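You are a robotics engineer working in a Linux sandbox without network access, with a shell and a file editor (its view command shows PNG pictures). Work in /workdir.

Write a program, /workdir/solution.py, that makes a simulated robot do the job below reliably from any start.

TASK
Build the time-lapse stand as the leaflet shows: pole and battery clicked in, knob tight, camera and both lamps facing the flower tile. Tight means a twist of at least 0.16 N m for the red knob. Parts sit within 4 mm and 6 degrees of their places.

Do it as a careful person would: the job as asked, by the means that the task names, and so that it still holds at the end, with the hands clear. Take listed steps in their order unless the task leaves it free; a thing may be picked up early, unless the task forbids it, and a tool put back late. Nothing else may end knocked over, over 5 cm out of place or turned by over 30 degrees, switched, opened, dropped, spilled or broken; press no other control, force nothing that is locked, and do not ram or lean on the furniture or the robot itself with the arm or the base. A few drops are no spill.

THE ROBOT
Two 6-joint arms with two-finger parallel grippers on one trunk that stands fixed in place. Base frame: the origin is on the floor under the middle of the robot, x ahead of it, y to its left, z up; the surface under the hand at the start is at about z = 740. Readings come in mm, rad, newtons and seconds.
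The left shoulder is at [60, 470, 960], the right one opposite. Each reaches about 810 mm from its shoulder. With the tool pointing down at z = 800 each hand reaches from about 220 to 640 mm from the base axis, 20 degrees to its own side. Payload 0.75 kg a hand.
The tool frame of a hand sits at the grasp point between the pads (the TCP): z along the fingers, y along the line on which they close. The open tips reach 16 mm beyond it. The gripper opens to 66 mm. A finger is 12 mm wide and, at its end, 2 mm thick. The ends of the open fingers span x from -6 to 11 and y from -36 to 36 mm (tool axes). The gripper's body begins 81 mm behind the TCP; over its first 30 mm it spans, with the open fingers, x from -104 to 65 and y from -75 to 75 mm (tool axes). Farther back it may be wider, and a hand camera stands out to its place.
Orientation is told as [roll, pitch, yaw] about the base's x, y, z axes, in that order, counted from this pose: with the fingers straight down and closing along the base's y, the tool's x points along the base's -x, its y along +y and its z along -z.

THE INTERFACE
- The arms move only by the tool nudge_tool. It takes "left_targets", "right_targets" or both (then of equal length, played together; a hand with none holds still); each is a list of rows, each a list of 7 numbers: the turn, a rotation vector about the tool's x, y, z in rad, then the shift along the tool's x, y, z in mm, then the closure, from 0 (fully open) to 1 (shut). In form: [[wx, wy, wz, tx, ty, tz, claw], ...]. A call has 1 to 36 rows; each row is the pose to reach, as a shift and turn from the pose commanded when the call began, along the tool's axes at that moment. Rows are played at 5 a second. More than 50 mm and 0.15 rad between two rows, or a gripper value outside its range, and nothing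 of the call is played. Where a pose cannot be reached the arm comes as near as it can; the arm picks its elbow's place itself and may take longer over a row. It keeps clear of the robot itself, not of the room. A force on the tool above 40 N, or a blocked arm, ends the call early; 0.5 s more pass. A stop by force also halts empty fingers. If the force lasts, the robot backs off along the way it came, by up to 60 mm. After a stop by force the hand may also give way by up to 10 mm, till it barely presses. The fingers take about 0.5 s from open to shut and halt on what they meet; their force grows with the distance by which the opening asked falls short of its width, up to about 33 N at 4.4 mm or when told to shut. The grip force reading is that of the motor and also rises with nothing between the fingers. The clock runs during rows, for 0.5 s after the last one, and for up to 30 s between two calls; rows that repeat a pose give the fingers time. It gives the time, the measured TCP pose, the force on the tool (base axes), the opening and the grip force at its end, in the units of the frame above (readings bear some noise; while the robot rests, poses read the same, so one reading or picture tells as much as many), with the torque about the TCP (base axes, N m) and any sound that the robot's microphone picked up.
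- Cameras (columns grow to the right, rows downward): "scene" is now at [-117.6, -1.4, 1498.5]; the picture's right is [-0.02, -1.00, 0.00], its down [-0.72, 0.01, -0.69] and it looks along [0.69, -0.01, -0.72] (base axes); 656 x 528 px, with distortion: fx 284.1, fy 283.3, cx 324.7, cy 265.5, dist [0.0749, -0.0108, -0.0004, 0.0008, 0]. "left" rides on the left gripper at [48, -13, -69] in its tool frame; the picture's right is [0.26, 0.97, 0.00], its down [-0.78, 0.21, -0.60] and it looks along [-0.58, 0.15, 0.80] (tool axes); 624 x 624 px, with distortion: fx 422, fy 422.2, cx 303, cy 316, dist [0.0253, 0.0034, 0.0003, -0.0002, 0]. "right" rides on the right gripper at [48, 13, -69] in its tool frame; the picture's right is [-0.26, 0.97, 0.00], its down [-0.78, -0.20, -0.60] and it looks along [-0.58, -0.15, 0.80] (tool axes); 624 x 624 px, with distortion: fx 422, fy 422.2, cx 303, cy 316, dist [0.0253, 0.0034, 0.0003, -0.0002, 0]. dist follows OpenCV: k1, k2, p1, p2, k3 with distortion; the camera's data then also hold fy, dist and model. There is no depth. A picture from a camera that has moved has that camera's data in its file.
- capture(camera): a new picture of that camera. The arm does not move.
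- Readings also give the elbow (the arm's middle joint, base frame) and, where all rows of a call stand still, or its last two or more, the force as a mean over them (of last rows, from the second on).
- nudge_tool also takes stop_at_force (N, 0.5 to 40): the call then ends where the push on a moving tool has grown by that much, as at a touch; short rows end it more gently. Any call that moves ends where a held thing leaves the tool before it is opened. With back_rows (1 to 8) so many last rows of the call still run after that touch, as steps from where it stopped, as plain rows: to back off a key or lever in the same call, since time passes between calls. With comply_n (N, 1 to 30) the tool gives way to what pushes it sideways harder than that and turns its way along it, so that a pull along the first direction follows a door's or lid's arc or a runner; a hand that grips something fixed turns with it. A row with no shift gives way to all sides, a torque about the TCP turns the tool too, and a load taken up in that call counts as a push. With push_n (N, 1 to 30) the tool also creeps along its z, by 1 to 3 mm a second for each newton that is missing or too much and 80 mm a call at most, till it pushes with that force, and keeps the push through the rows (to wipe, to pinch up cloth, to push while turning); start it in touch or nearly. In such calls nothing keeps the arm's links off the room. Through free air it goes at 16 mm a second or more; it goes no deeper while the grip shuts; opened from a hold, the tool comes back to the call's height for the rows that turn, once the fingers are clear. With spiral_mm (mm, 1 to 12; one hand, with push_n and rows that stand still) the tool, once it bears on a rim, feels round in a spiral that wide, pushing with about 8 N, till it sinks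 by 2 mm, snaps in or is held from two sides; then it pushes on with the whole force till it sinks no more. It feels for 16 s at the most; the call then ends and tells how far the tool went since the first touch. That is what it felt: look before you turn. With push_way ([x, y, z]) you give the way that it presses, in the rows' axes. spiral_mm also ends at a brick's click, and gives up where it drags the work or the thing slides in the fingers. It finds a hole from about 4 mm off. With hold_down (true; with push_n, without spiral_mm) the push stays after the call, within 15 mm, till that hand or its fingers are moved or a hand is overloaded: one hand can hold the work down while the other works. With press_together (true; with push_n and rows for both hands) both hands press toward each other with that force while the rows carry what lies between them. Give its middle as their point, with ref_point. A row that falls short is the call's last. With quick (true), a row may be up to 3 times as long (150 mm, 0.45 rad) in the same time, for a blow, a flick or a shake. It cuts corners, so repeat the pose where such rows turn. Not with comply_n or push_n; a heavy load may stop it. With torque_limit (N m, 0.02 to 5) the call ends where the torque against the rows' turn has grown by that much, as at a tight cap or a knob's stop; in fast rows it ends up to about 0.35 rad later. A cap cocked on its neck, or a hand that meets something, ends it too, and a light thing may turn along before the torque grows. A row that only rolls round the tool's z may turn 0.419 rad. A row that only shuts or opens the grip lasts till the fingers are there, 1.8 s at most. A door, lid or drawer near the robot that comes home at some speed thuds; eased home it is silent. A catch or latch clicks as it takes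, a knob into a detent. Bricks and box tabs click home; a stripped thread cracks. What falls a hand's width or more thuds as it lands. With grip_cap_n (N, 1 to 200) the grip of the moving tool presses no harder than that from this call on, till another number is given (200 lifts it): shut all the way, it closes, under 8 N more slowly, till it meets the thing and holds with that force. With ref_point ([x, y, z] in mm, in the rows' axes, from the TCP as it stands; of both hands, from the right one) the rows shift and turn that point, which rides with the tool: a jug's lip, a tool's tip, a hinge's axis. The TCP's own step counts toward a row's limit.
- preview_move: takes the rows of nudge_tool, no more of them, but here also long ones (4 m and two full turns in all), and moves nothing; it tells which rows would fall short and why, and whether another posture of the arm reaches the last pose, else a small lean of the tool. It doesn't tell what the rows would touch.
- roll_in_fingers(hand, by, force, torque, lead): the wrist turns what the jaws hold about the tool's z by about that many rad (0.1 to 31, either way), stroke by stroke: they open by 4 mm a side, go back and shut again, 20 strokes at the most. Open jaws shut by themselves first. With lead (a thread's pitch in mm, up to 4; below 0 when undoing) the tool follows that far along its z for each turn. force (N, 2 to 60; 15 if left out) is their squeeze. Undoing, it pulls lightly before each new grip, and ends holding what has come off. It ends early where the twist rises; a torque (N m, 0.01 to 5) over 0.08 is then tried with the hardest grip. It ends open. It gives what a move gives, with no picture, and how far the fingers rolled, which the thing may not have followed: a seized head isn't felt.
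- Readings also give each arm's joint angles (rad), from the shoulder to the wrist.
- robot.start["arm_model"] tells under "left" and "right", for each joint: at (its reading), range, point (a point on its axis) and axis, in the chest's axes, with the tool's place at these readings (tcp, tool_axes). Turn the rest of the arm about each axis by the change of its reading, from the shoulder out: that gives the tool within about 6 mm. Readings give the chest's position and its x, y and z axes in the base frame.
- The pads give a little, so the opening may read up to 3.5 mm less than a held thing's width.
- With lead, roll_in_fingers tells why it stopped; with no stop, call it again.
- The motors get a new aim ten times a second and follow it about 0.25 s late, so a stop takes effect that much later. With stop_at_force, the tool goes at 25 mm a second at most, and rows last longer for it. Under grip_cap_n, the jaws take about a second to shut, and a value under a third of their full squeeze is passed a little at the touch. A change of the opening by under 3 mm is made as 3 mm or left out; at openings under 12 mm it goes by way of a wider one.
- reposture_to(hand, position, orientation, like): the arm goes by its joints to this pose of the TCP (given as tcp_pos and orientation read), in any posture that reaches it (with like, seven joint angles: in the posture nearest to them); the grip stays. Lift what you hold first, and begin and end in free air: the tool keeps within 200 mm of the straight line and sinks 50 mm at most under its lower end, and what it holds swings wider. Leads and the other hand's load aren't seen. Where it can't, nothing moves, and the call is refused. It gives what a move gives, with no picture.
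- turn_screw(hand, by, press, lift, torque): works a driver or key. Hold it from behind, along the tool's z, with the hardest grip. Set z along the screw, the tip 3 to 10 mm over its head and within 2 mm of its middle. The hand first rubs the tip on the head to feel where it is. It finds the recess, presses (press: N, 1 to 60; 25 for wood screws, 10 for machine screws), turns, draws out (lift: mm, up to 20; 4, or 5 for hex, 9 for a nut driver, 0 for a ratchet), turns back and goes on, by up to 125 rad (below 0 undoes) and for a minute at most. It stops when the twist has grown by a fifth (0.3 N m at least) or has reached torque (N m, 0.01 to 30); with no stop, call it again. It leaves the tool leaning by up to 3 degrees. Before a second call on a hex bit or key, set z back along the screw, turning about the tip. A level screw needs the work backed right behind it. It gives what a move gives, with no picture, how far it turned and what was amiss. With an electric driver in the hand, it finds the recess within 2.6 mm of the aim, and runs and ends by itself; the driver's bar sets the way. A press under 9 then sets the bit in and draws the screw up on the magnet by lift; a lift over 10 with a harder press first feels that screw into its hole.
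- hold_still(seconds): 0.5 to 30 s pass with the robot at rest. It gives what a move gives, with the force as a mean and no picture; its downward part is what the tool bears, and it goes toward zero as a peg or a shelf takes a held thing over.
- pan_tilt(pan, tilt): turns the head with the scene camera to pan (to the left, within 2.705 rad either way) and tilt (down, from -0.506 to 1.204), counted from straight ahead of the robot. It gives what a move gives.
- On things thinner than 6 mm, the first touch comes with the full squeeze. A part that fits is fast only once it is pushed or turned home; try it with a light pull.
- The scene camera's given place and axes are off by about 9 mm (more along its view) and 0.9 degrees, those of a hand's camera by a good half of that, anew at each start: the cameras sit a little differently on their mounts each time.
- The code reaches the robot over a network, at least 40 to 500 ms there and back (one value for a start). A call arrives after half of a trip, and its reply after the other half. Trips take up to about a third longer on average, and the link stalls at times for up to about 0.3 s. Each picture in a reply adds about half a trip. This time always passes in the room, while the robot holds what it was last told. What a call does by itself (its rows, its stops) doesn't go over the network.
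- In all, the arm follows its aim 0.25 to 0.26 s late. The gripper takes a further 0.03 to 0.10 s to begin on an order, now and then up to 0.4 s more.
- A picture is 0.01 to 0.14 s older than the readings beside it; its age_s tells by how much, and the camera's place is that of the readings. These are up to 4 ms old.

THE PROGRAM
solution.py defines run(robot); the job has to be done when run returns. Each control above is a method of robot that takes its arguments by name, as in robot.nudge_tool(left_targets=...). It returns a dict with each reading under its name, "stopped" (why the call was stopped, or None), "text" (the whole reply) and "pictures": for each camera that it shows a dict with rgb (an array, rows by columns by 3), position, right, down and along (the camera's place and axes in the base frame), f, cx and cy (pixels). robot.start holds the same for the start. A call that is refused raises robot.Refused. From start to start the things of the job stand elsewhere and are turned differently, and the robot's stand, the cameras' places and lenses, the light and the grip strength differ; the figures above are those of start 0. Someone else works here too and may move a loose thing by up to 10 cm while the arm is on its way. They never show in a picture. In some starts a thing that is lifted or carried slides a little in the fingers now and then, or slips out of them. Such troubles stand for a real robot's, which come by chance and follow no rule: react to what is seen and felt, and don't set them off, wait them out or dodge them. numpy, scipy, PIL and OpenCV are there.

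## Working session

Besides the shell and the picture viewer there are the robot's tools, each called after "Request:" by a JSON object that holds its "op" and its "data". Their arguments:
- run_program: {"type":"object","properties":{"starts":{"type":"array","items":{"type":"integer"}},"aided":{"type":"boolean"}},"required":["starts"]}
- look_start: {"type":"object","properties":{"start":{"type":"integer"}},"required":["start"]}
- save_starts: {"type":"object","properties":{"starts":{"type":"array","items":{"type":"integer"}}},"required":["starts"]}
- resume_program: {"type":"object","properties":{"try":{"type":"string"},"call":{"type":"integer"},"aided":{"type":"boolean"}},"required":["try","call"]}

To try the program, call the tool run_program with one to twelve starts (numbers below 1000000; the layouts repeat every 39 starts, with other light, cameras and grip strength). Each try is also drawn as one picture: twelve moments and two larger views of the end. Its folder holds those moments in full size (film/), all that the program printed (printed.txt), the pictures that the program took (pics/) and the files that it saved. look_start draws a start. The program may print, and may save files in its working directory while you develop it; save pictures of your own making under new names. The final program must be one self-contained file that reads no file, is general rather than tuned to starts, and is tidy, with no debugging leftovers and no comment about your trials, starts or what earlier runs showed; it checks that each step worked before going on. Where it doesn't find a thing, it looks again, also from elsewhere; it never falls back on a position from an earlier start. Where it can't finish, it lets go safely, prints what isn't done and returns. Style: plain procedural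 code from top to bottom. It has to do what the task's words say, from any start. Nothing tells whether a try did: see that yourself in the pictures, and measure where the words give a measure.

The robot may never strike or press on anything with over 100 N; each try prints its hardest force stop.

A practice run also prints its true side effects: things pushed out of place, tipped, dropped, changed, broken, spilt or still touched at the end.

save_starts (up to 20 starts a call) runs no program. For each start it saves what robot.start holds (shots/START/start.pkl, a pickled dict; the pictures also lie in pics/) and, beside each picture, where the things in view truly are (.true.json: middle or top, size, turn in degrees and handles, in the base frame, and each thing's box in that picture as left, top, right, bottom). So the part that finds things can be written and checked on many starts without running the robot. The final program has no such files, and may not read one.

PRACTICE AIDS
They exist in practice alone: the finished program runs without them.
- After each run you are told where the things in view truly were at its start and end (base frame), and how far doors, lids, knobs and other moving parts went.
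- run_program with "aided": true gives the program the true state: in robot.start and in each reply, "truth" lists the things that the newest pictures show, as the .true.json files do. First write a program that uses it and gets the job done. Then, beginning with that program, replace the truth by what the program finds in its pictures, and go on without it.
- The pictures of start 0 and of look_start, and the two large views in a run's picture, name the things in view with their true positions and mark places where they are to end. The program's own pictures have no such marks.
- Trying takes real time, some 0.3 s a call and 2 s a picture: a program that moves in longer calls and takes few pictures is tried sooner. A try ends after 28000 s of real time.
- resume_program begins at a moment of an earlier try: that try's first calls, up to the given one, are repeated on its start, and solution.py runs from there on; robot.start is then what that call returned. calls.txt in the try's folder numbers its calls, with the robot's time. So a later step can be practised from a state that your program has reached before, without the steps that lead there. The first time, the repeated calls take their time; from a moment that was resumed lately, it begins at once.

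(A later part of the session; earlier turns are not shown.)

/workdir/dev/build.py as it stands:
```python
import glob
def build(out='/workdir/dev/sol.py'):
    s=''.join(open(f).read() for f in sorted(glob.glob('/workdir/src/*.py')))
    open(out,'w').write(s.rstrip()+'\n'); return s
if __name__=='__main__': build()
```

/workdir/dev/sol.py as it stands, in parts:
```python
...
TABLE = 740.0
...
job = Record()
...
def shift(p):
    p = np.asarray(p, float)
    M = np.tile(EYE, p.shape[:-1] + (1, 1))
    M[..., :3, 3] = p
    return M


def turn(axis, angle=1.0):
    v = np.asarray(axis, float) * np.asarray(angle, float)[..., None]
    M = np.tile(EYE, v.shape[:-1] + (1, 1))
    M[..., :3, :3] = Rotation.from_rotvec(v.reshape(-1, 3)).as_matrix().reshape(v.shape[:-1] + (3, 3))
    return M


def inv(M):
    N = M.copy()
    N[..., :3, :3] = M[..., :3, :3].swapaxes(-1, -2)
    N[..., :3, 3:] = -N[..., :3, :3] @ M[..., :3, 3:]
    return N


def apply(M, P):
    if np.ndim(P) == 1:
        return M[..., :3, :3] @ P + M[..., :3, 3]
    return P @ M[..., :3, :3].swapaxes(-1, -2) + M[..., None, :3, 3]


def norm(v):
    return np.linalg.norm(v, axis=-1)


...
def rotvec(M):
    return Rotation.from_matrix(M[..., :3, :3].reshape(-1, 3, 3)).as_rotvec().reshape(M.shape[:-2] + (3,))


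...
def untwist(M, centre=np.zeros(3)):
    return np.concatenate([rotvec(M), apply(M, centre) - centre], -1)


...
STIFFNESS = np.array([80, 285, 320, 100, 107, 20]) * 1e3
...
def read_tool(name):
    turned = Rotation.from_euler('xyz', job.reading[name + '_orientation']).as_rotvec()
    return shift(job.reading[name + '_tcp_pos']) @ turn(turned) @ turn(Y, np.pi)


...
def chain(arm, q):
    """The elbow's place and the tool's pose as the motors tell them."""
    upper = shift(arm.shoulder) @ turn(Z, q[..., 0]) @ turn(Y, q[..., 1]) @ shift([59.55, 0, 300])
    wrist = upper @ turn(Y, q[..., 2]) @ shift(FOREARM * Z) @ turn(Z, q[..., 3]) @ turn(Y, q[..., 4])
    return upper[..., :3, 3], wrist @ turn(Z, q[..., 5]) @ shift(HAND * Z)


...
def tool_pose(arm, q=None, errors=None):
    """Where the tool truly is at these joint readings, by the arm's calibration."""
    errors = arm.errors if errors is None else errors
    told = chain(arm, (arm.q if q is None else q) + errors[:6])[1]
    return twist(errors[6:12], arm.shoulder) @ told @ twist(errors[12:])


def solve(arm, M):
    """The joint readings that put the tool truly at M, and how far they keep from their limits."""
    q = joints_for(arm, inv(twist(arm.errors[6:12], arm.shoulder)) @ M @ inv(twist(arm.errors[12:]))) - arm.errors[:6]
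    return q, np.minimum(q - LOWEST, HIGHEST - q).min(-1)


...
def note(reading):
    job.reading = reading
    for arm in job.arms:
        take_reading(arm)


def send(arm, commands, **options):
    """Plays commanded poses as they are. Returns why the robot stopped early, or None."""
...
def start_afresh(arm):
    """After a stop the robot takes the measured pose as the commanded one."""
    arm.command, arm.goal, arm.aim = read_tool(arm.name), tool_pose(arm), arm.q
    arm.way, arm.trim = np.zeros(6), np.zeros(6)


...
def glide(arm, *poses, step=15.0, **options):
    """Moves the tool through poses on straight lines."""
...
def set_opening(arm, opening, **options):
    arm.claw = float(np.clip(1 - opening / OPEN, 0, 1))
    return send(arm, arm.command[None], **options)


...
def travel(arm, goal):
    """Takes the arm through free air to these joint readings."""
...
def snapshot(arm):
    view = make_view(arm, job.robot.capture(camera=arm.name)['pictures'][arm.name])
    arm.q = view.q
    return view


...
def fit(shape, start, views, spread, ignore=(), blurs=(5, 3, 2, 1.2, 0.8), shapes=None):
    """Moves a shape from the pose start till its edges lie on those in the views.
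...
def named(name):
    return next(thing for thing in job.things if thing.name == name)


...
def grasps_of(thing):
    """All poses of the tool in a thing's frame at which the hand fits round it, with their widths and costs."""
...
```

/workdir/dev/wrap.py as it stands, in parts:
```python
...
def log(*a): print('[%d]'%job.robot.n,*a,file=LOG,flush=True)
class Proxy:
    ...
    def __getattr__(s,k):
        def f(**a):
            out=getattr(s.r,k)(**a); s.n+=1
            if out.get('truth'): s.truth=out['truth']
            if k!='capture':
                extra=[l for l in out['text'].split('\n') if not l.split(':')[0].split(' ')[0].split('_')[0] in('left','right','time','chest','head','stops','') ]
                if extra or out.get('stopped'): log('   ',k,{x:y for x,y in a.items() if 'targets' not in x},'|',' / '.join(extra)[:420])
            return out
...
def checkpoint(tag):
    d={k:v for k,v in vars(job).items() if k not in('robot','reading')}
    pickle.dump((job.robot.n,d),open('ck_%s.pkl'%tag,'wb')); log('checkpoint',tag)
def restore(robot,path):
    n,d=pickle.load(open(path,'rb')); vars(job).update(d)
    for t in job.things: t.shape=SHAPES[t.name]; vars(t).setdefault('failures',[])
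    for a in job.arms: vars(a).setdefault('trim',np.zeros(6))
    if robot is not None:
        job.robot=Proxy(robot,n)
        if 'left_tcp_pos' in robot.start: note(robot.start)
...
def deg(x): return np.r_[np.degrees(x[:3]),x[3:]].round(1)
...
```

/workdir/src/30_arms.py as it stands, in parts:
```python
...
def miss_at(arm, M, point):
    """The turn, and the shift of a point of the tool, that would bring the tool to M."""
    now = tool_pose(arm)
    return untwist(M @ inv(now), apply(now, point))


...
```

Request:
{"op": "resume_program", "data": {"try": "031_start0", "call": 98}}

```text
start 0: the program ran to its end; ended at 534 s after 90 calls; force stops 0; side effects: rig pole is still touched; picture: runs/036_start0/film.png
truly, at the start (base frame, mm): stand base middle [415.0, -11.0, 763.0], turned -89.0 degrees; flower tile middle [305.0, -213.0, 754.0], turned -110.0 degrees; camera boom middle [479.0, -193.0, 765.0], turned -86.0 degrees; counterweight middle [321.0, 266.0, 756.0], turned 87.0 degrees; little camera middle [682.0, -246.0, 758.0], turned 0.0 degrees; little lamp middle [439.0, 257.0, 764.0], turned 67.0 degrees; little lamp middle [440.0, 167.0, 755.0], turned 89.0 degrees; orange battery middle [389.0, 260.0, 759.0], turned -155.0 degrees; square pole middle [490.0, 299.0, 833.0], turned -95.0 degrees; red knob middle [345.0, 175.0, 758.0], turned 26.0 degrees; pole and lamp board middle [416.0, 259.0, 750.0], turned -94.0 degrees; boom and camera board middle [408.0, -265.0, 748.0], turned -90.0 degrees; camera stand leaflet middle [746.0, 109.0, 873.0], turned -108.0 degrees
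truly, at the end (base frame, mm): stand base middle [403.0, 6.0, 763.0], turned -83.0 degrees; flower tile middle [305.0, -213.0, 754.0], turned -110.0 degrees; camera boom middle [479.0, -193.0, 765.0], turned -86.0 degrees; counterweight middle [320.0, 266.0, 756.0], turned 88.0 degrees; little camera middle [682.0, -246.0, 758.0], turned 0.0 degrees; little lamp middle [438.0, 258.0, 764.0], turned 67.0 degrees; little lamp middle [440.0, 168.0, 755.0], turned 89.0 degrees; orange battery middle [388.0, 260.0, 759.0], turned -155.0 degrees; square pole middle [476.0, 28.0, 894.0], turned -82.0 degrees; red knob middle [344.0, 175.0, 758.0], turned 26.0 degrees; pole and lamp board middle [416.0, 260.0, 750.0], turned -94.0 degrees; camera stand leaflet middle [746.0, 109.0, 873.0], turned -108.0 degrees; boom and camera board middle [408.0, -265.0, 748.0], turned -90.0 degrees
```

```bash
cd /workdir; cut -c1-420 runs/036*/log.txt | sed "s/  */ /g; s/\[ /[/g; s/{.*}//; s/the left tool went since the first touch//; s/stopped in row.*//"; tail -5 runs/036*/printed.txt
```

```text
[102] nudge_tool  | : [-0.9, 0.0, -0.5]
[102] 1 hover [0.3 0. 0.2] [-0.4 0.5 5.5] -0 |spiral [0.9 -1.9 2.3] [2.5 -0.6 -27.8] 2 | 23
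[104] grip 0.47 [0.2 0.1 0.1 -0. 0.1 0.4] base 0.84 [0.1 0.1 1.4 -6. -4.9 0.6]
[108] nudge_tool  | : [-1.4, -0.9, -0.6]
[108] 2 hover [-0. 0.3 -0.4] [-0.4 -2.1 1.8] 3 |spiral [0.9 -1.6 3. ] [3.7 -1.6 -3.6] 4 | 18
[110] grip 0.81 [0. 3. 0.1 -0.5 0.2 1. ] base 0.9 [-0. -0.1 0.1 0.2 -0.1 -0.4]
[114] nudge_tool  | : [-0.2, 2.7, -0.6]
[114] 3 hover [-0.5 0.6 -0.5] [-0.2 -5.6 0.9] 2 |spiral [-0.3 -2. 0.9] [0.6 -1.2 -28.2] 11 | 20
[116] grip 0.43 [0. 3. 0.1 -0.5 0.2 1. ] base 0.68 [0.3 -0. 0.9 0.9 -0.3 -2.4]
[120] nudge_tool  | : [-1.4, 2.8, -6.4] / 
[120] 1 hover [-1.3 1.4 0.3] [-8. -1.5 -14.2] -6 |spiral [0.5 -5. 2.2] [0.3 -0.5 -17. ] 0 | 17
[122] grip 0.88 [-0.1 1.1 -0. -0.2 -0.2 1.3] base 0.67 [-0.4 0.4 -0.6 -3.7 1.1 3.2]
[126] nudge_tool  | : [-4.0, -0.3, -9.0] / 
[126] 2 hover [-0.2 0.1 0.3] [-1.4 0.1 2.7] 2 |spiral [0.5 -0.5 2.9] [0.4 -2.4 -12.6] 0 | 18
[128] grip 0.85 [-0.1 0.3 -0. -0.2 -0.2 1.2] base 0.89 [0.1 -0.3 0.9 -2.6 -1.4 -0.4]
[132] nudge_tool  | : [-0.9, -2.2, -24.7] / 
[132] 3 hover [-0.3 0.6 0.3] [-3.5 -0.5 0.2] 2 |spiral [-0.4 -0.8 0.6] [1.9 -1. -28.2] 1 | 6
[134] grip 0.78 [-0. 1.6 0. -0.4 0.1 1.6] base 0.9 [0. -0.1 0. 0.1 0. -0.3]
[138] nudge_tool  | : [-2.0, 2.3, -0.2]
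[138] 1 hover [-0.1 0.4 0.1] [-2. -1.1 2.3] 2 |spiral [1.4 -1.9 1.6] [0.6 -1.6 -28.1] 5 | 23
[140] grip 0.69 [-0. 5.2 0. -1. 0.1 2.4] base 0.88 [-0. -0. 0.9 -3.3 -2.5 -0.1]
[144] nudge_tool  | : [-0.1, 0.8, -0.6]
[144] 2 hover [-0.2 0.2 -0.3] [-1.5 -3.7 1.3] 2 |spiral [0.2 -1.8 1.8] [2.2 -1.6 -28.8] 5 | 21
[146] grip 0.35 [-0. 5.2 0. -1. 0.1 2.4] base 0.68 [-0.1 0.4 1.4 -1.4 -2.6 -3.9]
[150] nudge_tool  | : [2.4, 0.8, -0.5]
[150] 3 hover [-0.2 0.3 -0.4] [-1. -3.8 0.6] 3 |spiral [-0.2 -0.7 2.2] [0.4 0. 0.1] 8 | 18
[152] grip 0.9 [0. 5.2 0.1 -0.9 0.2 2.9] base 0.9 [0.1 -0.4 0. -4.1 -0.3 3.7]
[156] nudge_tool  | : [-3.5, -1.4, -20.1] / 
[156] 1 hover [-0.3 0.6 0.1] [-3.2 0. -0.4] -0 |spiral [0.7 -0.9 1.1] [1.2 -1.9 -24.1] -1 | 15
[158] grip 0.85 [0. 6.7 -0. -1.3 -0.2 3.1] base 0.87 [-0. -0.1 0.1 -0. -0.1 0. ]
[162] nudge_tool  | : [0.4, 0.5, -0.2]
[162] 2 hover [-0.5 0.3 -0.3] [-1.9 -3.4 0.2] 1 |spiral [-0.8 -0.3 1.2] [0.5 -1.2 -29.1] 4 | 21
[164] grip 0.68 [-0. 7.9 -0. -1.3 0.1 3.5] base 0.56 [0. 0. 0.5 0.1 -1.9 -0.9]
[168] nudge_tool  | : [1.5, 0.6, -26.5] / 
[168] 3 hover [-0.2 0.3 0.1] [-2.9 -0.4 1.6] 1 |spiral [-0.7 -0.3 -0.2] [-1.4 -0.1 -29.4] 2 | 4
[170] grip 0.89 [0. 7.7 0.1 -0.3 0.2 4.9] base 0.86 [-0. -0.1 -0.1 -1.2 1.3 0.9]
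[174] nudge_tool  | : [0.5, -0.5, -23.2] / 
[174] 1 hover [-0.2 0.2 0.2] [-1.3 -0.7 2.4] 2 |spiral [-1.3 -1. -0.5] [1.3 -1.3 -30.4] 1 | 9
[176] grip 0.89 [0.1 7.9 0.1 -0.5 0.3 5.1] base 0.88 [-0. -0.1 -0. -0.2 0.2 0.2]
[180] nudge_tool  | : [-1.4, -3.4, -24.9] / 
[180] 2 hover [0.2 0.2 0.5] [-1.6 1.2 3.9] 2 |spiral [-0.9 -0.4 -0.2] [2.8 -1.6 -31.1] 2 | 18
[182] grip 0.89 [0. 10.4 -0. -0.7 0. 5.4] base 0.8 [-0.1 -0.1 0.1 0.4 -0.2 -0.5]
[186] nudge_tool  | : [0.3, 0.8, -1.0]
[186] 3 hover [-0.2 0.4 0.2] [-1.1 -0.9 1.6] 1 |spiral [-0.8 -1.1 -1.3] [1.5 -1. -31. ] 3 | 20
[188] grip 0.3 [0. 10.4 -0. -0.7 0. 5.4] base 0.59 [-0.1 0.2 0.5 -3.1 -1.1 1.3]
```

```bash
cd /workdir; cat > solution.py <<'E'
import sys; sys.path.insert(0,'/workdir/dev')
from wrap import *
def jac(arm,q,point):
    T=chain(arm,q)[1]; return untwist(chain(arm,q+1e-5*np.eye(6))[1]@inv(T),apply(T,point))/1e-5
def run(robot):
    restore(robot,'/workdir/runs/031_start0/ck_pole.pkl')
    arm=job.arms[0]; b=named('base'); depth=26; rng=np.random.default_rng(1)
    G=grasps_of(arm.held).poses; arm.grasp=G[np.argmin([norm(untwist(g@arm.grip)*[50,50,50,1,1,1]) for g in G])]
    rim=shift(depth*Z)@job.goal
    def st(tag):
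        P=inv(rim)@tool_pose(arm)@arm.grip
        return '%s %s %s F %s M %s |'%(tag,np.degrees(rotvec(P)).round(1),P[:3,3].round(1),arm.force,job.reading['left_moment'])
    def T(p): return rim@shift(p)@inv(arm.grip)
    down=lambda:(arm.command[:3,:3].T@-Z).tolist()
    for trial in range(5):
        glide(arm,T(14*Z),T(9*Z),learn=0.6)
        glide(arm,T(4*Z),learn=0.5); log(st('hover'))
        send(arm,np.array([arm.command]*15),push_n=3,push_way=down()); log(st('push')); start_afresh(arm)
        z=(inv(rim)@arm.held.pose)[2,3]
        if z>-8: send(arm,np.array([arm.command]*2),push_n=3,spiral_mm=3,push_way=down()); log(st('spiral')); start_afresh(arm)
        z=(inv(rim)@arm.held.pose)[2,3]
        if z<-8: break
    checkpoint('in')
    q0=arm.q.copy(); J=jac(arm,q0,arm.grip[:3,3]); log('lever',J[:,5])
    for F in(3,6,9,12,15,18,21,24,28,32):
        c=q0-F*J[:,5]/STIFFNESS
        send(arm,np.array([chain(arm,c)[1]]*3)); log(F,st(''),'c-q',(c-arm.q)*1e3)
        if F in(3,15,28):
            v=snapshot(arm); r=fit(b.shape,b.pose,[v],[.003,.003,.02,2,2,.7],[b]); log('   base',round(r.score,2),deg(untwist(inv(b.pose)@r.parts[0].pose,np.array([0,65,46.]))))
    log(job.reading['text'])
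E
```

```text
(no output)
```

Request:
{"op": "resume_program", "data": {"try": "031_start0", "call": 98}}

```text
start 0: the program ran to its end; ended at 329 s after 33 calls; force stops 0; side effects: rig pole is still touched; picture: runs/037_start0/film.png
truly, at the start (base frame, mm): stand base middle [415.0, -11.0, 763.0], turned -89.0 degrees; flower tile middle [305.0, -213.0, 754.0], turned -110.0 degrees; camera boom middle [479.0, -193.0, 765.0], turned -86.0 degrees; counterweight middle [321.0, 266.0, 756.0], turned 87.0 degrees; little camera middle [682.0, -246.0, 758.0], turned 0.0 degrees; little lamp middle [439.0, 257.0, 764.0], turned 67.0 degrees; little lamp middle [440.0, 167.0, 755.0], turned 89.0 degrees; orange battery middle [389.0, 260.0, 759.0], turned -155.0 degrees; square pole middle [490.0, 299.0, 833.0], turned -95.0 degrees; red knob middle [345.0, 175.0, 758.0], turned 26.0 degrees; pole and lamp board middle [416.0, 259.0, 750.0], turned -94.0 degrees; boom and camera board middle [408.0, -265.0, 748.0], turned -90.0 degrees; camera stand leaflet middle [746.0, 109.0, 873.0], turned -108.0 degrees
truly, at the end (base frame, mm): stand base middle [415.0, -11.0, 763.0], turned -89.0 degrees; flower tile middle [305.0, -213.0, 754.0], turned -110.0 degrees; camera boom middle [479.0, -193.0, 765.0], turned -86.0 degrees; counterweight middle [320.0, 266.0, 756.0], turned 88.0 degrees; little camera middle [682.0, -246.0, 758.0], turned 0.0 degrees; little lamp middle [438.0, 258.0, 764.0], turned 67.0 degrees; little lamp middle [440.0, 168.0, 755.0], turned 89.0 degrees; orange battery middle [388.0, 260.0, 759.0], turned -155.0 degrees; square pole middle [480.0, -30.0, 866.0], turned -89.0 degrees; red knob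 middle [344.0, 175.0, 758.0], turned 26.0 degrees; boom and camera board middle [408.0, -265.0, 748.0], turned -90.0 degrees; camera stand leaflet middle [746.0, 109.0, 873.0], turned -108.0 degrees; pole and lamp board middle [416.0, 260.0, 750.0], turned -94.0 degrees
```

```bash
cd /workdir; cut -c1-420 runs/037*/log.txt | sed "s/  */ /g; s/\[ /[/g; s/{.*}//; s/the left tool went since the first touch//"; tail -5 runs/037*/printed.txt
```

```text
[100] hover [0.6 -0.3 0.4] [-0.2 5.2 9.3] F [1.3 0. 0. ] M [0.08, 0.06, -0.21] |
[101] push [0.6 -1.1 0.5] [2.6 5.4 -2.9] F [-0.6 1.8 4.5] M [0.11, 0.08, -0.12] |
[102] nudge_tool  | : [1.8, 0.0, -0.2]
[102] spiral [0.8 -1. 0. ] [2.2 7.3 -3.3] F [-8.2 4.6 6.1] M [-0.07, -0.07, 0.19] |
[104] hover [-0.5 0.8 0.7] [-4.3 -2.2 -4. ] F [-2. 2.8 1. ] M [0.11, 0.07, -0.16] |
[105] push [-0.4 0.2 0.8] [-1.6 -1.5 -4. ] F [-6.2 5.1 4.6] M [0.05, 0.06, 0.06] |
[106] nudge_tool  | : [0.0, 0.9, -1.4]
[106] spiral [-0.4 -0.7 -1.4] [-1.7 -1.8 -5.4] F [-5.6 2.6 5.8] M [-0.09, -0.08, 0.22] |
[108] hover [-0.4 1.1 0.8] [-6. -0.4 -3.5] F [-6.7 5.2 0.5] M [0.09, -0.14, 0.08] |
[109] push [-0.3 0.3 0.6] [-2. -1. -5.5] F [-7.6 5.8 5.4] M [0.16, 0.05, -0.05] |
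[110] nudge_tool  | : [-0.9, 2.1, -0.4]
[110] spiral [0.3 -1.2 -0.3] [-3. -1.2 -5.8] F [-3.4 -1.2 6.2] M [-0.33, 0.12, -0.1] |
[112] hover [-0.6 0.9 0.3] [-4.9 -0.1 -4.2] F [-3.1 1.6 3.1] M [0.09, 0.23, -0.22] |
[113] push [-0.6 0.4 0.4] [-2.5 0.1 -4.6] F [-5.3 3.8 7.6] M [0.11, 0.21, -0.1] |
[114] nudge_tool  | : [-0.4, -0.6, -1.8] / stopped in row 2 (left hand): it sank and bears again, or is held from two sides; the commanded pose is now the measured one
[114] spiral [-0.3 -0.4 -0.6] [-1.3 -0.6 -6.3] F [6.7 -5.2 0.9] M [0.11, 0.04, -0.18] |
[116] hover [-0.1 0.5 0.6] [-2.9 -0.4 1.4] F [-7.3 5.3 1.4] M [0.01, -0.04, 0.14] |
[117] push [0.1 -0.2 0.3] [1.2 -0.4 -7.5] F [-5.4 4.1 5.2] M [0.04, 0.05, -0.04] |
[118] nudge_tool  | : [-0.6, -3.5, -2.0]
[118] spiral [-0.3 -1.3 -1.3] [5.7 -1.5 -9.2] F [-2.5 -4.3 5.6] M [-0.21, -0.1, 0.33] |
[118] checkpoint in
[118] lever [0. -628.38 -363.01 -112.66 28.4 0.34]
[119] 3 [-0.3 -1.4 -1.2] [5.8 -1.4 -9.2] F [4.8 -7.5 8.3] M [-0.04, 0.12, -0.2] | c-q [-0.27 6.39 2.21 7.96 -0.08 -3.91]
[120] base 0.74 [0.1 -0.1 0.2 -0.9 -0.2 -0.1]
[121] 6 [-0.1 -1.5 -0.6] [5.8 -1.2 -9.2] F [6.7 -9.9 10. ] M [-0.15, 0.08, -0.19] | c-q [1.57 18.95 -8.25 26.13 13.74 -15.94]
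[122] 9 [-0.1 -1.5 -0.6] [5.8 -1.1 -9.2] F [2.2 -6.8 13.4] M [-0.18, 0.07, -0.07] | c-q [1.45 25.31 -4.34 29.2 12.77 -15.67]
[123] 12 [-0.1 -1.4 -0.7] [5.8 -1.1 -9.4] F [-4.2 -1.5 16.1] M [-0.18, -0.07, 0.36] | c-q [1.51 30.33 3.22 26.28 9.58 -9.39]
[124] 15 [-0.1 -1.4 -0.5] [6.4 -1.2 -9.7] F [1.7 -6.6 18.4] M [-0.11, 0.18, -0.12] | c-q [3.56 37.46 4.38 32.95 14.55 -10.62]
[125] base 0.76 [0.1 -0.1 0.2 -0.8 -0.1 -0.3]
[126] 18 [-0.1 -1.2 -0.5] [6.3 -1.2 -9.9] F [-5.7 -2.6 21.2] M [-0.26, 0.0, 0.19] | c-q [4.24 43.76 9.56 30.39 14.36 -4.92]
[127] 21 [-0.1 -1.3 -0.6] [6.5 -1.3 -10. ] F [1.8 -7.5 21.8] M [-0.04, -0.1, 0.1] | c-q [3.73 48.95 14.85 34.11 10.85 -5.23]
[128] 24 [-0.1 -1.5 -0.5] [6.9 -1.2 -10.2] F [5.8 -11.3 23.8] M [-0.1, 0.07, -0.17] | c-q [3.67 55.38 14.88 47.9 12.41 -15.31]
[129] 28 [-0.2 -1.4 -0.2] [7.4 -1.2 -11.1] F [-1.2 -8.3 24.9] M [-0.48, -0.1, 0.42] | c-q [5.66 62.98 20.05 51.29 16.75 -8.49]
[130] base 0.76 [0. -0. 0.2 -0.9 0.1 -0.5]
[131] 32 [-0.2 -1.4 -0.2] [7.4 -1.2 -11.4] F [2.9 -9.5 28.6] M [-0.42, 0.06, 0.02] | c-q [5.66 71.21 24.62 56.41 15.87 -9.38]
[131] time: 328.7
left_tcp_pos: [483.9, -3.5, 834.0]
left_orientation: [-0.012, 0.944, 1.618]
left_wrist_force: [2.9, -9.5, 28.6]
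left_mean force: [2.57, -10.68, 28.11]
left_moment: [-0.42, 0.06, 0.02]
left_width: 25.2
left_gripper_force: 33.0
left_joint angles: [0.646, 0.853, 0.0, 1.286, 1.243, 0.709, 1.382]
left_elbow: [272.1, 310.0, 1112.0]
right_tcp_pos: [244.5, -420.8, 1082.1]
right_orientation: [0.012, -0.024, 0.251]
right_wrist_force: [0.4, -0.4, -0.3]
right_mean force: [0.09, -0.27, 0.32]
right_moment: [0.0, -0.05, -0.04]
right_width: 65.9
right_gripper_force: 0.1
right_joint angles: [0.248, -0.569, 0.0, 2.016, 0.012, 1.672, -0.002]
right_elbow: [-47.9, -497.0, 1245.0]
left joints allow a turn about the tool's z of: [4.363, -1.571]
chest position: [-0.4, -0.2, 960.1]
chest axes: [[1.0, 0.0, 0.0003], [0.0, 1.0, 0.0003], [-0.0003, -0.0003, 1.0]]
head pan, tilt: [-0.016, 0.803]
```

```bash
cd /workdir; cat > solution.py <<'E'
import sys; sys.path.insert(0,'/workdir/dev')
from wrap import *
def run(robot):
    restore(robot,'/workdir/runs/015_start0/ck_survey.pkl')
    arm=job.arms[0]
    M=shift([250,260,TABLE+16+10])@turn(Z,np.pi)@turn(Y,np.pi)
    M=shift([260,100,TABLE+16+10])@turn(Y,np.pi)
    travel(arm,solve(arm,shift(40*Z)@M)[0]); set_opening(arm,0)
    def st(tag): log(tag,'read',read_tool('left')[:3,3]-M[:3,3],'cmd',arm.command[:3,3]-M[:3,3],'F',arm.force,job.reading['stopped'])
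    for k,opt in enumerate((dict(push_n=3),dict(push_n=12),dict(push_n=4,spiral_mm=2),dict(push_n=12,hold_down=True),dict(comply_n=5))):
        N=arm.command if k==0 else N0
        if k==0: glide(arm,M); N0=arm.command
        st('start')
        C=arm.command
        send(arm,np.array([C]*20),**opt); st(str(opt))
        send(arm,arm.command[None]); st('still')
        send(arm,np.array([shift(40*Z)@arm.command,shift(30*Z)@arm.command])); st('up 30')
        o=Rotation.from_matrix((N0@turn(Y,-np.pi))[:3,:3]).as_euler('xyz')
        t=job.reading['time']; note(job.robot.reposture_to(hand='left',position=N0[:3,3].tolist(),orientation=o.tolist())); arm.command=N0; st('repost %.1f'%(job.reading['time']-t))
    log(job.reading['text'][-300:])
E
```

```text
(no output)
```

Request:
{"op": "resume_program", "data": {"try": "015_start0", "call": 63}}

```text
start 0: the program ran to its end; ended at 212 s after 23 calls; force stops 5, the hardest at 55 N; side effects: rig base is still touched; picture: runs/038_start0/film.png
truly, at the start (base frame, mm): stand base middle [415.0, -11.0, 763.0], turned -89.0 degrees; flower tile middle [305.0, -213.0, 754.0], turned -110.0 degrees; camera boom middle [479.0, -193.0, 765.0], turned -86.0 degrees; counterweight middle [321.0, 266.0, 756.0], turned 87.0 degrees; little camera middle [682.0, -246.0, 758.0], turned 0.0 degrees; little lamp middle [439.0, 257.0, 764.0], turned 67.0 degrees; little lamp middle [440.0, 167.0, 755.0], turned 89.0 degrees; orange battery middle [389.0, 260.0, 759.0], turned -155.0 degrees; square pole middle [490.0, 299.0, 833.0], turned -95.0 degrees; red knob middle [345.0, 175.0, 758.0], turned 26.0 degrees; pole and lamp board middle [416.0, 259.0, 750.0], turned -94.0 degrees; boom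 and camera board middle [408.0, -265.0, 748.0], turned -90.0 degrees; camera stand leaflet middle [746.0, 109.0, 873.0], turned -108.0 degrees
truly, at the end (base frame, mm): stand base middle [355.0, -10.0, 763.0], turned -88.0 degrees; flower tile middle [305.0, -213.0, 754.0], turned -110.0 degrees; camera boom middle [479.0, -193.0, 765.0], turned -86.0 degrees; counterweight middle [321.0, 266.0, 756.0], turned 87.0 degrees; little camera middle [682.0, -246.0, 758.0], turned 0.0 degrees; little lamp middle [439.0, 257.0, 764.0], turned 67.0 degrees; little lamp middle [440.0, 167.0, 755.0], turned 89.0 degrees; orange battery middle [389.0, 260.0, 759.0], turned -155.0 degrees; square pole middle [490.0, 299.0, 833.0], turned -95.0 degrees; red knob middle [345.0, 175.0, 758.0], turned 26.0 degrees; pole and lamp board middle [416.0, 259.0, 750.0], turned -94.0 degrees; boom and camera board middle [408.0, -265.0, 748.0], turned -90.0 degrees
```

```bash
cd /workdir; cut -c1-420 runs/038*/log.txt | sed "s/  */ /g; s/\[ /[/g; s/the left tool went since the first touch//"; tail -5 runs/038*/printed.txt
```

```text
[66] start read [2.4 -2.9 10.1] cmd [-0.88 0.4 -2.66] F [-4.2 7.1 24. ] None
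[67] {'push_n': 3} read [1.8 -2.4 10.4] cmd [-0.88 0.4 -2.66] F [-0.4 0. 6. ] None
[68] still read [1.8 -2.4 10.4] cmd [-0.88 0.4 -2.66] F [-0.6 -0.2 5.9] None
[69] up 30 read [0.3 1.4 32.4] cmd [-0.88 0.4 27.34] F [0.2 -1.1 -1.9] None
[70] reposture_to {'hand': 'left', 'position': [259.1209482879392, 100.40429092018346, 763.3408989016864], 'orientation': [-0.029329607929310133, -3.2889264525604034e-05, 0.021759286344572182]} | stopped (left hand): the force on the tool passed its limit at 51 N (the readings are from after the stop); the commanded pose is now the measured one
[70] repost 1.6 read [1. -1.8 10.7] cmd [-0.88 0.4 -2.66] F [0.7 -0.9 -0.8] stopped (left hand): the force on the tool passed its limit at 51 N (the readings are from after the stop); the commanded pose is now the measured one
[70] start read [1. -1.8 10.7] cmd [-0.88 0.4 -2.66] F [0.7 -0.9 -0.8] stopped (left hand): the force on the tool passed its limit at 51 N (the readings are from after the stop); the commanded pose is now the measured one
[71] {'push_n': 12} read [1.5 -2.1 10.5] cmd [-0.88 0.4 -2.66] F [-2.7 4.7 15.6] None
[72] still read [1.5 -2.1 10.5] cmd [-0.88 0.4 -2.66] F [-1.9 5.1 14.3] None
[73] up 30 read [-1. 2.9 28. ] cmd [-0.88 0.4 27.34] F [0. -1.4 -3. ] None
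[74] reposture_to {'hand': 'left', 'position': [259.1209482879392, 100.40429092018346, 763.3408989016864], 'orientation': [-0.029329607929310133, -3.2889264525604034e-05, 0.021759286344572182]} | stopped (left hand): the force on the tool passed its limit at 48 N (the readings are from after the stop); the commanded pose is now the measured one
[74] repost 1.4 read [0.4 0.7 10.4] cmd [-0.88 0.4 -2.66] F [-0.1 -1.2 1.6] stopped (left hand): the force on the tool passed its limit at 48 N (the readings are from after the stop); the commanded pose is now the measured one
[74] start read [0.4 0.7 10.4] cmd [-0.88 0.4 -2.66] F [-0.1 -1.2 1.6] stopped (left hand): the force on the tool passed its limit at 48 N (the readings are from after the stop); the commanded pose is now the measured one
[75] nudge_tool {'push_n': 4, 'spiral_mm': 2} | : [0.1, -0.4, 0.0]
[75] {'push_n': 4, 'spiral_mm': 2} read [0.6 -0.2 10.4] cmd [-0.88 0.4 -2.66] F [-3.6 3.5 5.3] None
[76] still read [0.7 -0.2 10.4] cmd [-0.88 0.4 -2.66] F [-3.6 3.2 4.5] None
[77] up 30 read [-0.3 5.1 33.3] cmd [-0.88 0.4 27.34] F [1.1 -2.8 -1.7] None
[78] reposture_to {'hand': 'left', 'position': [259.1209482879392, 100.40429092018346, 763.3408989016864], 'orientation': [-0.029329607929310133, -3.2889264525604034e-05, 0.021759286344572182]} | stopped (left hand): the force on the tool passed its limit at 54 N (the readings are from after the stop); the commanded pose is now the measured one
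[78] repost 1.5 read [1.4 1.7 10.3] cmd [-0.88 0.4 -2.66] F [0.5 0.3 2.6] stopped (left hand): the force on the tool passed its limit at 54 N (the readings are from after the stop); the commanded pose is now the measured one
[78] start read [1.4 1.7 10.3] cmd [-0.88 0.4 -2.66] F [0.5 0.3 2.6] stopped (left hand): the force on the tool passed its limit at 54 N (the readings are from after the stop); the commanded pose is now the measured one
[79] {'push_n': 12, 'hold_down': True} read [2.1 0.4 10.2] cmd [-0.88 0.4 -2.66] F [-3.4 5.3 14.9] None
[80] still read [2.1 0.4 10.2] cmd [-0.88 0.4 -2.66] F [-3. 5.7 15.2] None
[81] up 30 read [-0.6 4.3 27.1] cmd [-0.88 0.4 27.34] F [0.7 -3.1 -2.7] None
[82] reposture_to {'hand': 'left', 'position': [259.1209482879392, 100.40429092018346, 763.3408989016864], 'orientation': [-0.029329607929310133, -3.2889264525604034e-05, 0.021759286344572182]} | stopped (left hand): the force on the tool passed its limit at 55 N (the readings are from after the stop); the commanded pose is now the measured one
[82] repost 1.5 read [1.4 1.2 10.5] cmd [-0.88 0.4 -2.66] F [-0.4 -0.7 3.4] stopped (left hand): the force on the tool passed its limit at 55 N (the readings are from after the stop); the commanded pose is now the measured one
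[82] start read [1.4 1.2 10.5] cmd [-0.88 0.4 -2.66] F [-0.4 -0.7 3.4] stopped (left hand): the force on the tool passed its limit at 55 N (the readings are from after the stop); the commanded pose is now the measured one
[83] {'comply_n': 5} read [1.4 1.2 10.5] cmd [-0.88 0.4 -2.66] F [-0.4 -0.5 1.2] None
[84] still read [1.4 1.2 10.5] cmd [-0.88 0.4 -2.66] F [0.5 -0.7 0.2] None
[85] up 30 read [0.3 2.9 34. ] cmd [-0.88 0.4 27.34] F [0.8 0.5 -2.4] None
[86] reposture_to {'hand': 'left', 'position': [259.1209482879392, 100.40429092018346, 763.3408989016864], 'orientation': [-0.029329607929310133, -3.2889264525604034e-05, 0.021759286344572182]} | stopped (left hand): the force on the tool passed its limit at 52 N (the readings are from after the stop); the commanded pose is now the measured one
[86] repost 1.5 read [1.6 0.8 10.3] cmd [-0.88 0.4 -2.66] F [0.6 -0.2 2.3] stopped (left hand): the force on the tool passed its limit at 52 N (the readings are from after the stop); the commanded pose is now the measured one
[86] 1, 960.1]
chest axes: [[1.0, 0.0, 0.0001], [0.0, 1.0, 0.0], [-0.0001, 0.0, 1.0]]
head pan, tilt: [-0.016, 0.803]
stops so far: 5, the hardest at 55 N
stopped (left hand): the force on the tool passed its limit at 52 N (the readings are from after the stop); the commanded pose is now the measured one
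```

View /workdir/runs/038_start0/film.png

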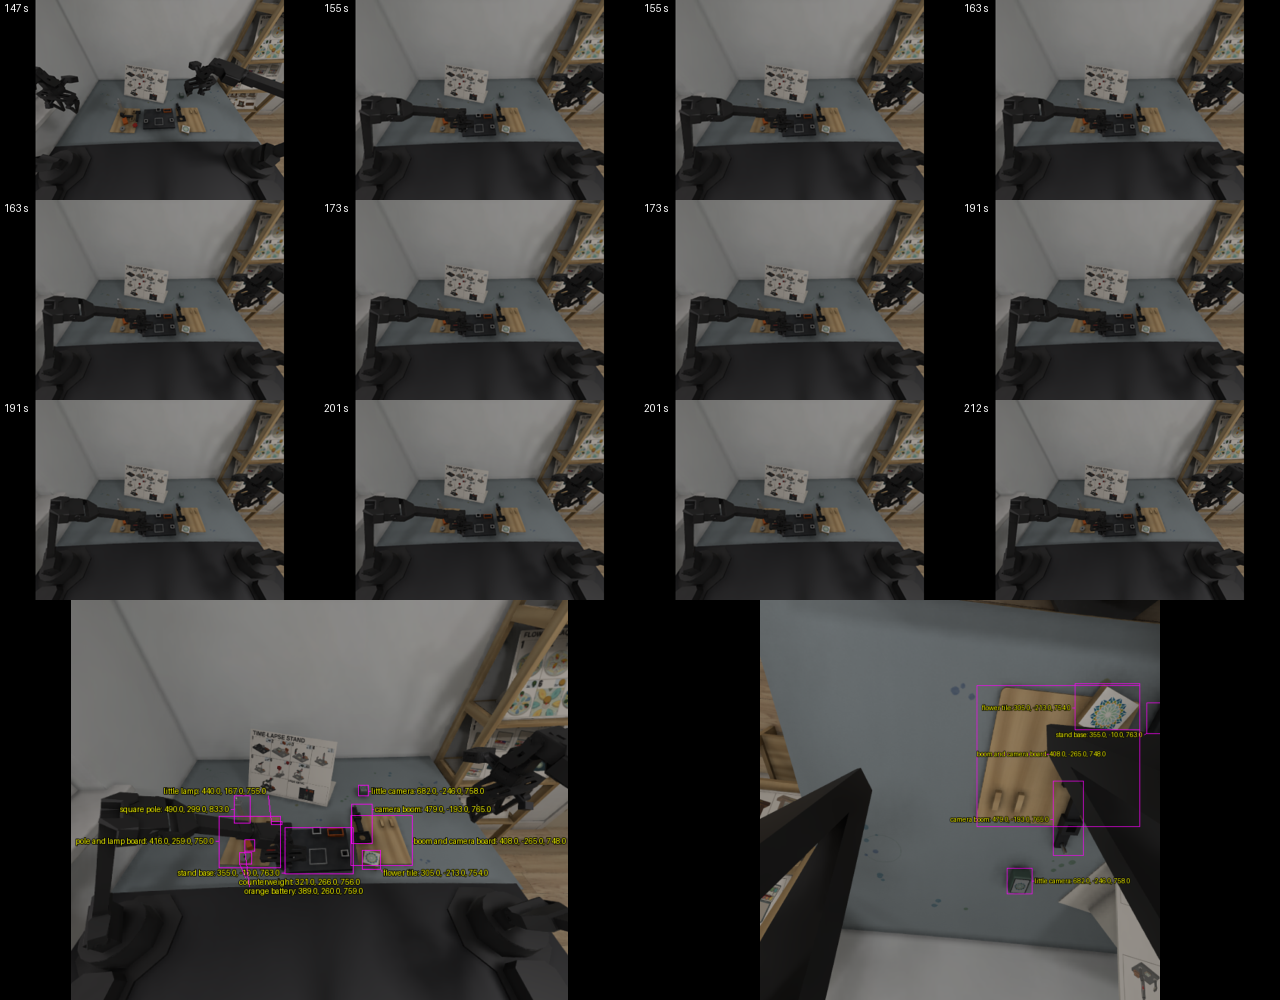

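```bash
cd /workdir; sed -n 60,70p runs/038*/calls.txt; ls runs/038*/film
```

```text
60 142.4 s capture
61 146.4 s nudge_tool
62 146.7 s capture
63 149.3 s nudge_tool
64 152.8 s nudge_tool
65 154.6 s nudge_tool
66 156.0 s nudge_tool
67 160.8 s nudge_tool
68 161.9 s nudge_tool
69 163.1 s nudge_tool
70 164.7 s reposture_to
00_147s.png
01_155s.png
02_155s.png
03_163s.png
04_163s.png
05_173s.png
06_173s.png
07_191s.png
08_191s.png
09_201s.png
10_201s.png
11_212s.png
```

```bash
cd /workdir; python - <<'E'
p='src/30_arms.py'; s=open(p).read()
s+='''

def relax(arm):
    """Makes the measured pose the commanded one, after a move that the robot has steered by itself."""
    note(job.robot.reposture_to(hand=arm.name, position=job.reading[arm.name + '_tcp_pos'],
                                orientation=job.reading[arm.name + '_orientation'],
                                like=job.reading[arm.name + '_joint angles']))
    start_afresh(arm)


def push_down(arm, force, seconds, **options):
    """Lets the tool sink till it pushes with this force. Gives the robot's reply."""
    send(arm, np.array([arm.command] * int(5 * seconds)), push_n=force, push_way=(-arm.command[2, :3]).tolist(), **options)
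    return job.reading

'''
s=s.replace("\n\n\n\ndef relax","\n\n\ndef relax")
s=s.replace('''    note(job.robot.reposture_to(hand=arm.name, position=job.reading[arm.name + '_tcp_pos'],
                                orientation=job.reading[arm.name + '_orientation'],
                                like=job.reading[arm.name + '_joint angles']))
    start_afresh(arm)
''','''    start_afresh(arm)
    position, orientation, like = (job.reading[arm.name + key] for key in ('_tcp_pos', '_orientation', '_joint angles'))
    note(job.robot.reposture_to(hand=arm.name, position=position, orientation=orientation, like=like))
    if job.reading['stopped']:
        start_afresh(arm)
''')
open(p,'w').write(s)
p='dev/wrap.py'; s=open(p).read()
s=s.replace("{x:y for x,y in a.items() if 'targets' not in x}","{x:y for x,y in a.items() if 'targets' not in x and x not in('push_way','position','orientation','like','hand')}")
s=s.replace("' / '.join(extra)[:420]","' / '.join(extra).replace('the commanded pose is now the measured one','').replace('tool went since the first touch','went')[:300]")
open(p,'w').write(s)
E
python dev/build.py; cat > solution.py <<'E'
import sys; sys.path.insert(0,'/workdir/dev')
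from wrap import *
def run(robot):
    restore(robot,'/workdir/runs/031_start0/ck_pole.pkl')
    arm=job.arms[0]; b=named('base'); depth=26; rng=np.random.default_rng(1)
    G=grasps_of(arm.held).poses; arm.grasp=G[np.argmin([norm(untwist(g@arm.grip)*[50,50,50,1,1,1]) for g in G])]
    rim=shift(depth*Z)@job.goal
    def st(tag):
        P=inv(rim)@tool_pose(arm)@arm.grip
        return '%s %s %s F %s M %s |'%(tag,np.degrees(rotvec(P)).round(1),P[:3,3].round(1),arm.force,job.reading['left_moment'])
    def T(p): return rim@shift(p)@inv(arm.grip)
    for trial in range(5):
        for k in range(6):
            glide(arm,T(16*Z),T(9*Z),learn=0.6)
            glide(arm,T(5*Z),learn=0.5); log(st('hover'))
            if norm(miss_at(arm,T(5*Z),arm.grip[:3,3])[3:5])<1.2: break
        push_down(arm,2,3); log(st('push'))
        z=(inv(rim)@arm.held.pose)[2,3]
        if z>-8: push_down(arm,2,0.4,spiral_mm=3); log(st('spiral'))
        z=(inv(rim)@arm.held.pose)[2,3]
        if z<-8: break
        relax(arm); log(st('relax'))
    for F in(6,10,15,20,25,30):
        push_down(arm,F,3); log(F,st(''))
    relax(arm); log(st('relax'))
    set_opening(arm,37); log(st('open')); 
    glide(arm,arm.goal@shift(-45*Z))
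    log(job.reading.keys())
E
```

```text
(no output)
```

Request:
{"op": "resume_program", "data": {"try": "031_start0", "call": 98}}

```text
start 0: the program ran to its end; ended at 236 s after 14 calls; force stops 1, the hardest at 40 N; side effects: none; picture: runs/039_start0/film.png
truly, at the start (base frame, mm): stand base middle [415.0, -11.0, 763.0], turned -89.0 degrees; flower tile middle [305.0, -213.0, 754.0], turned -110.0 degrees; camera boom middle [479.0, -193.0, 765.0], turned -86.0 degrees; counterweight middle [321.0, 266.0, 756.0], turned 87.0 degrees; little camera middle [682.0, -246.0, 758.0], turned 0.0 degrees; little lamp middle [439.0, 257.0, 764.0], turned 67.0 degrees; little lamp middle [440.0, 167.0, 755.0], turned 89.0 degrees; orange battery middle [389.0, 260.0, 759.0], turned -155.0 degrees; square pole middle [490.0, 299.0, 833.0], turned -95.0 degrees; red knob middle [345.0, 175.0, 758.0], turned 26.0 degrees; pole and lamp board middle [416.0, 259.0, 750.0], turned -94.0 degrees; boom and camera board middle [408.0, -265.0, 748.0], turned -90.0 degrees; camera stand leaflet middle [746.0, 109.0, 873.0], turned -108.0 degrees
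truly, at the end (base frame, mm): stand base middle [415.0, -11.0, 763.0], turned -89.0 degrees; flower tile middle [305.0, -213.0, 754.0], turned -110.0 degrees; camera boom middle [479.0, -193.0, 765.0], turned -86.0 degrees; counterweight middle [317.0, 271.0, 756.0], turned 91.0 degrees; little camera middle [682.0, -246.0, 758.0], turned 0.0 degrees; little lamp middle [436.0, 269.0, 764.0], turned 71.0 degrees; little lamp middle [435.0, 190.0, 755.0], turned 80.0 degrees; orange battery middle [386.0, 270.0, 759.0], turned -152.0 degrees; square pole middle [480.0, -9.0, 847.0], turned -89.0 degrees; red knob middle [347.0, 182.0, 758.0], turned 30.0 degrees; pole and lamp board middle [414.0, 271.0, 750.0], turned -91.0 degrees; camera stand leaflet middle [746.0, 109.0, 873.0], turned -108.0 degrees; boom and camera board middle [408.0, -265.0, 748.0], turned -90.0 degrees
```

```bash
cd /workdir; cat > dev/lg.sh <<'E'
#!/bin/bash
# usage: lg.sh RUNPREFIX [grep-args]
for d in /workdir/runs/$1*; do cut -c1-330 $d/log.txt | sed "s/  */ /g; s/\[ /[/g; s/\.\([] ]\)/\1/g"; tail -n 12 $d/printed.txt; done
E
chmod +x dev/lg.sh; dev/lg.sh 039
```

```text
[100] hover [0.3 -0.3 0.4] [0.3 5.1 11.3] F [-1.3 1.9 0.5] M [-0.06, 0.15, -0.12] |
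[102] hover [0.3 -0.1 -0 ] [0.4 -0.9 5.4] F [2.6 -1.8 0.8] M [0.04, 0.05, -0.2] |
[103] push [0.5 -0.4 0.1] [0.5 -0.8 -24.1] F [-2.7 2.4 3.4] M [0.03, 0.06, -0.22] |
[104] 6 [0.2 -1 0.3] [1.9 -0.4 -27.8] F [-7.5 7.1 8.6] M [0.17, 0.06, 0.02] |
[105] 10 [0.2 -1.1 0.1] [2.3 -0.3 -27.8] F [-8.5 9.5 12.1] M [0.21, 0.08, -0.09] |
[106] 15 [0.2 -1.6 0.1] [4.1 -0 -28.4] F [-13.3 14.7 15.6] M [-0.06, 0.08, 0.1] |
[107] 20 [0.1 -1.9 0.1] [4.7 0 -28.6] F [-17 18.7 19.1] M [-0.13, 0.19, -0.01] |
[108] 25 [0.1 -2.7 -0 ] [7.9 0.3 -31.8] F [-18.9 20.7 24.3] M [-0.12, 0.31, -0.24] |
[109] nudge_tool {'push_n': 30} | heard: snap / stopped in row 15 (left hand): the force on the tool passed its limit at 40 N (the readings are from after the stop); 
[109] 30 [0.4 -3.7 -0.3] [16.4 -0.6 -46.5] F [-2.3 3.6 2.7] M [0.19, -0.08, 0.33] |
[110] relax [0.4 -3.7 -0.3] [16.4 -0.6 -46.6] F [-1.6 0.4 8.4] M [0.36, -0.17, 0.15] |
[111] open [0.3 -3.7 -0.2] [16.4 -0.6 -46.4] F [-0.6 -0.6 -0.2] M [0.01, -0.04, 0.14] |
[112] dict_keys(['stopped', 'text', 'time', 'left_tcp_pos', 'left_orientation', 'left_wrist_force', 'left_moment', 'left_width', 'left_gripper_force', 'left_joint angles', 'left_elbow', 'right_tcp_pos', 'right_orientation', 'right_wrist_force', 'right_moment', 'right_width', 'right_gripper_force', 'right_joint angles', 'right_el
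```

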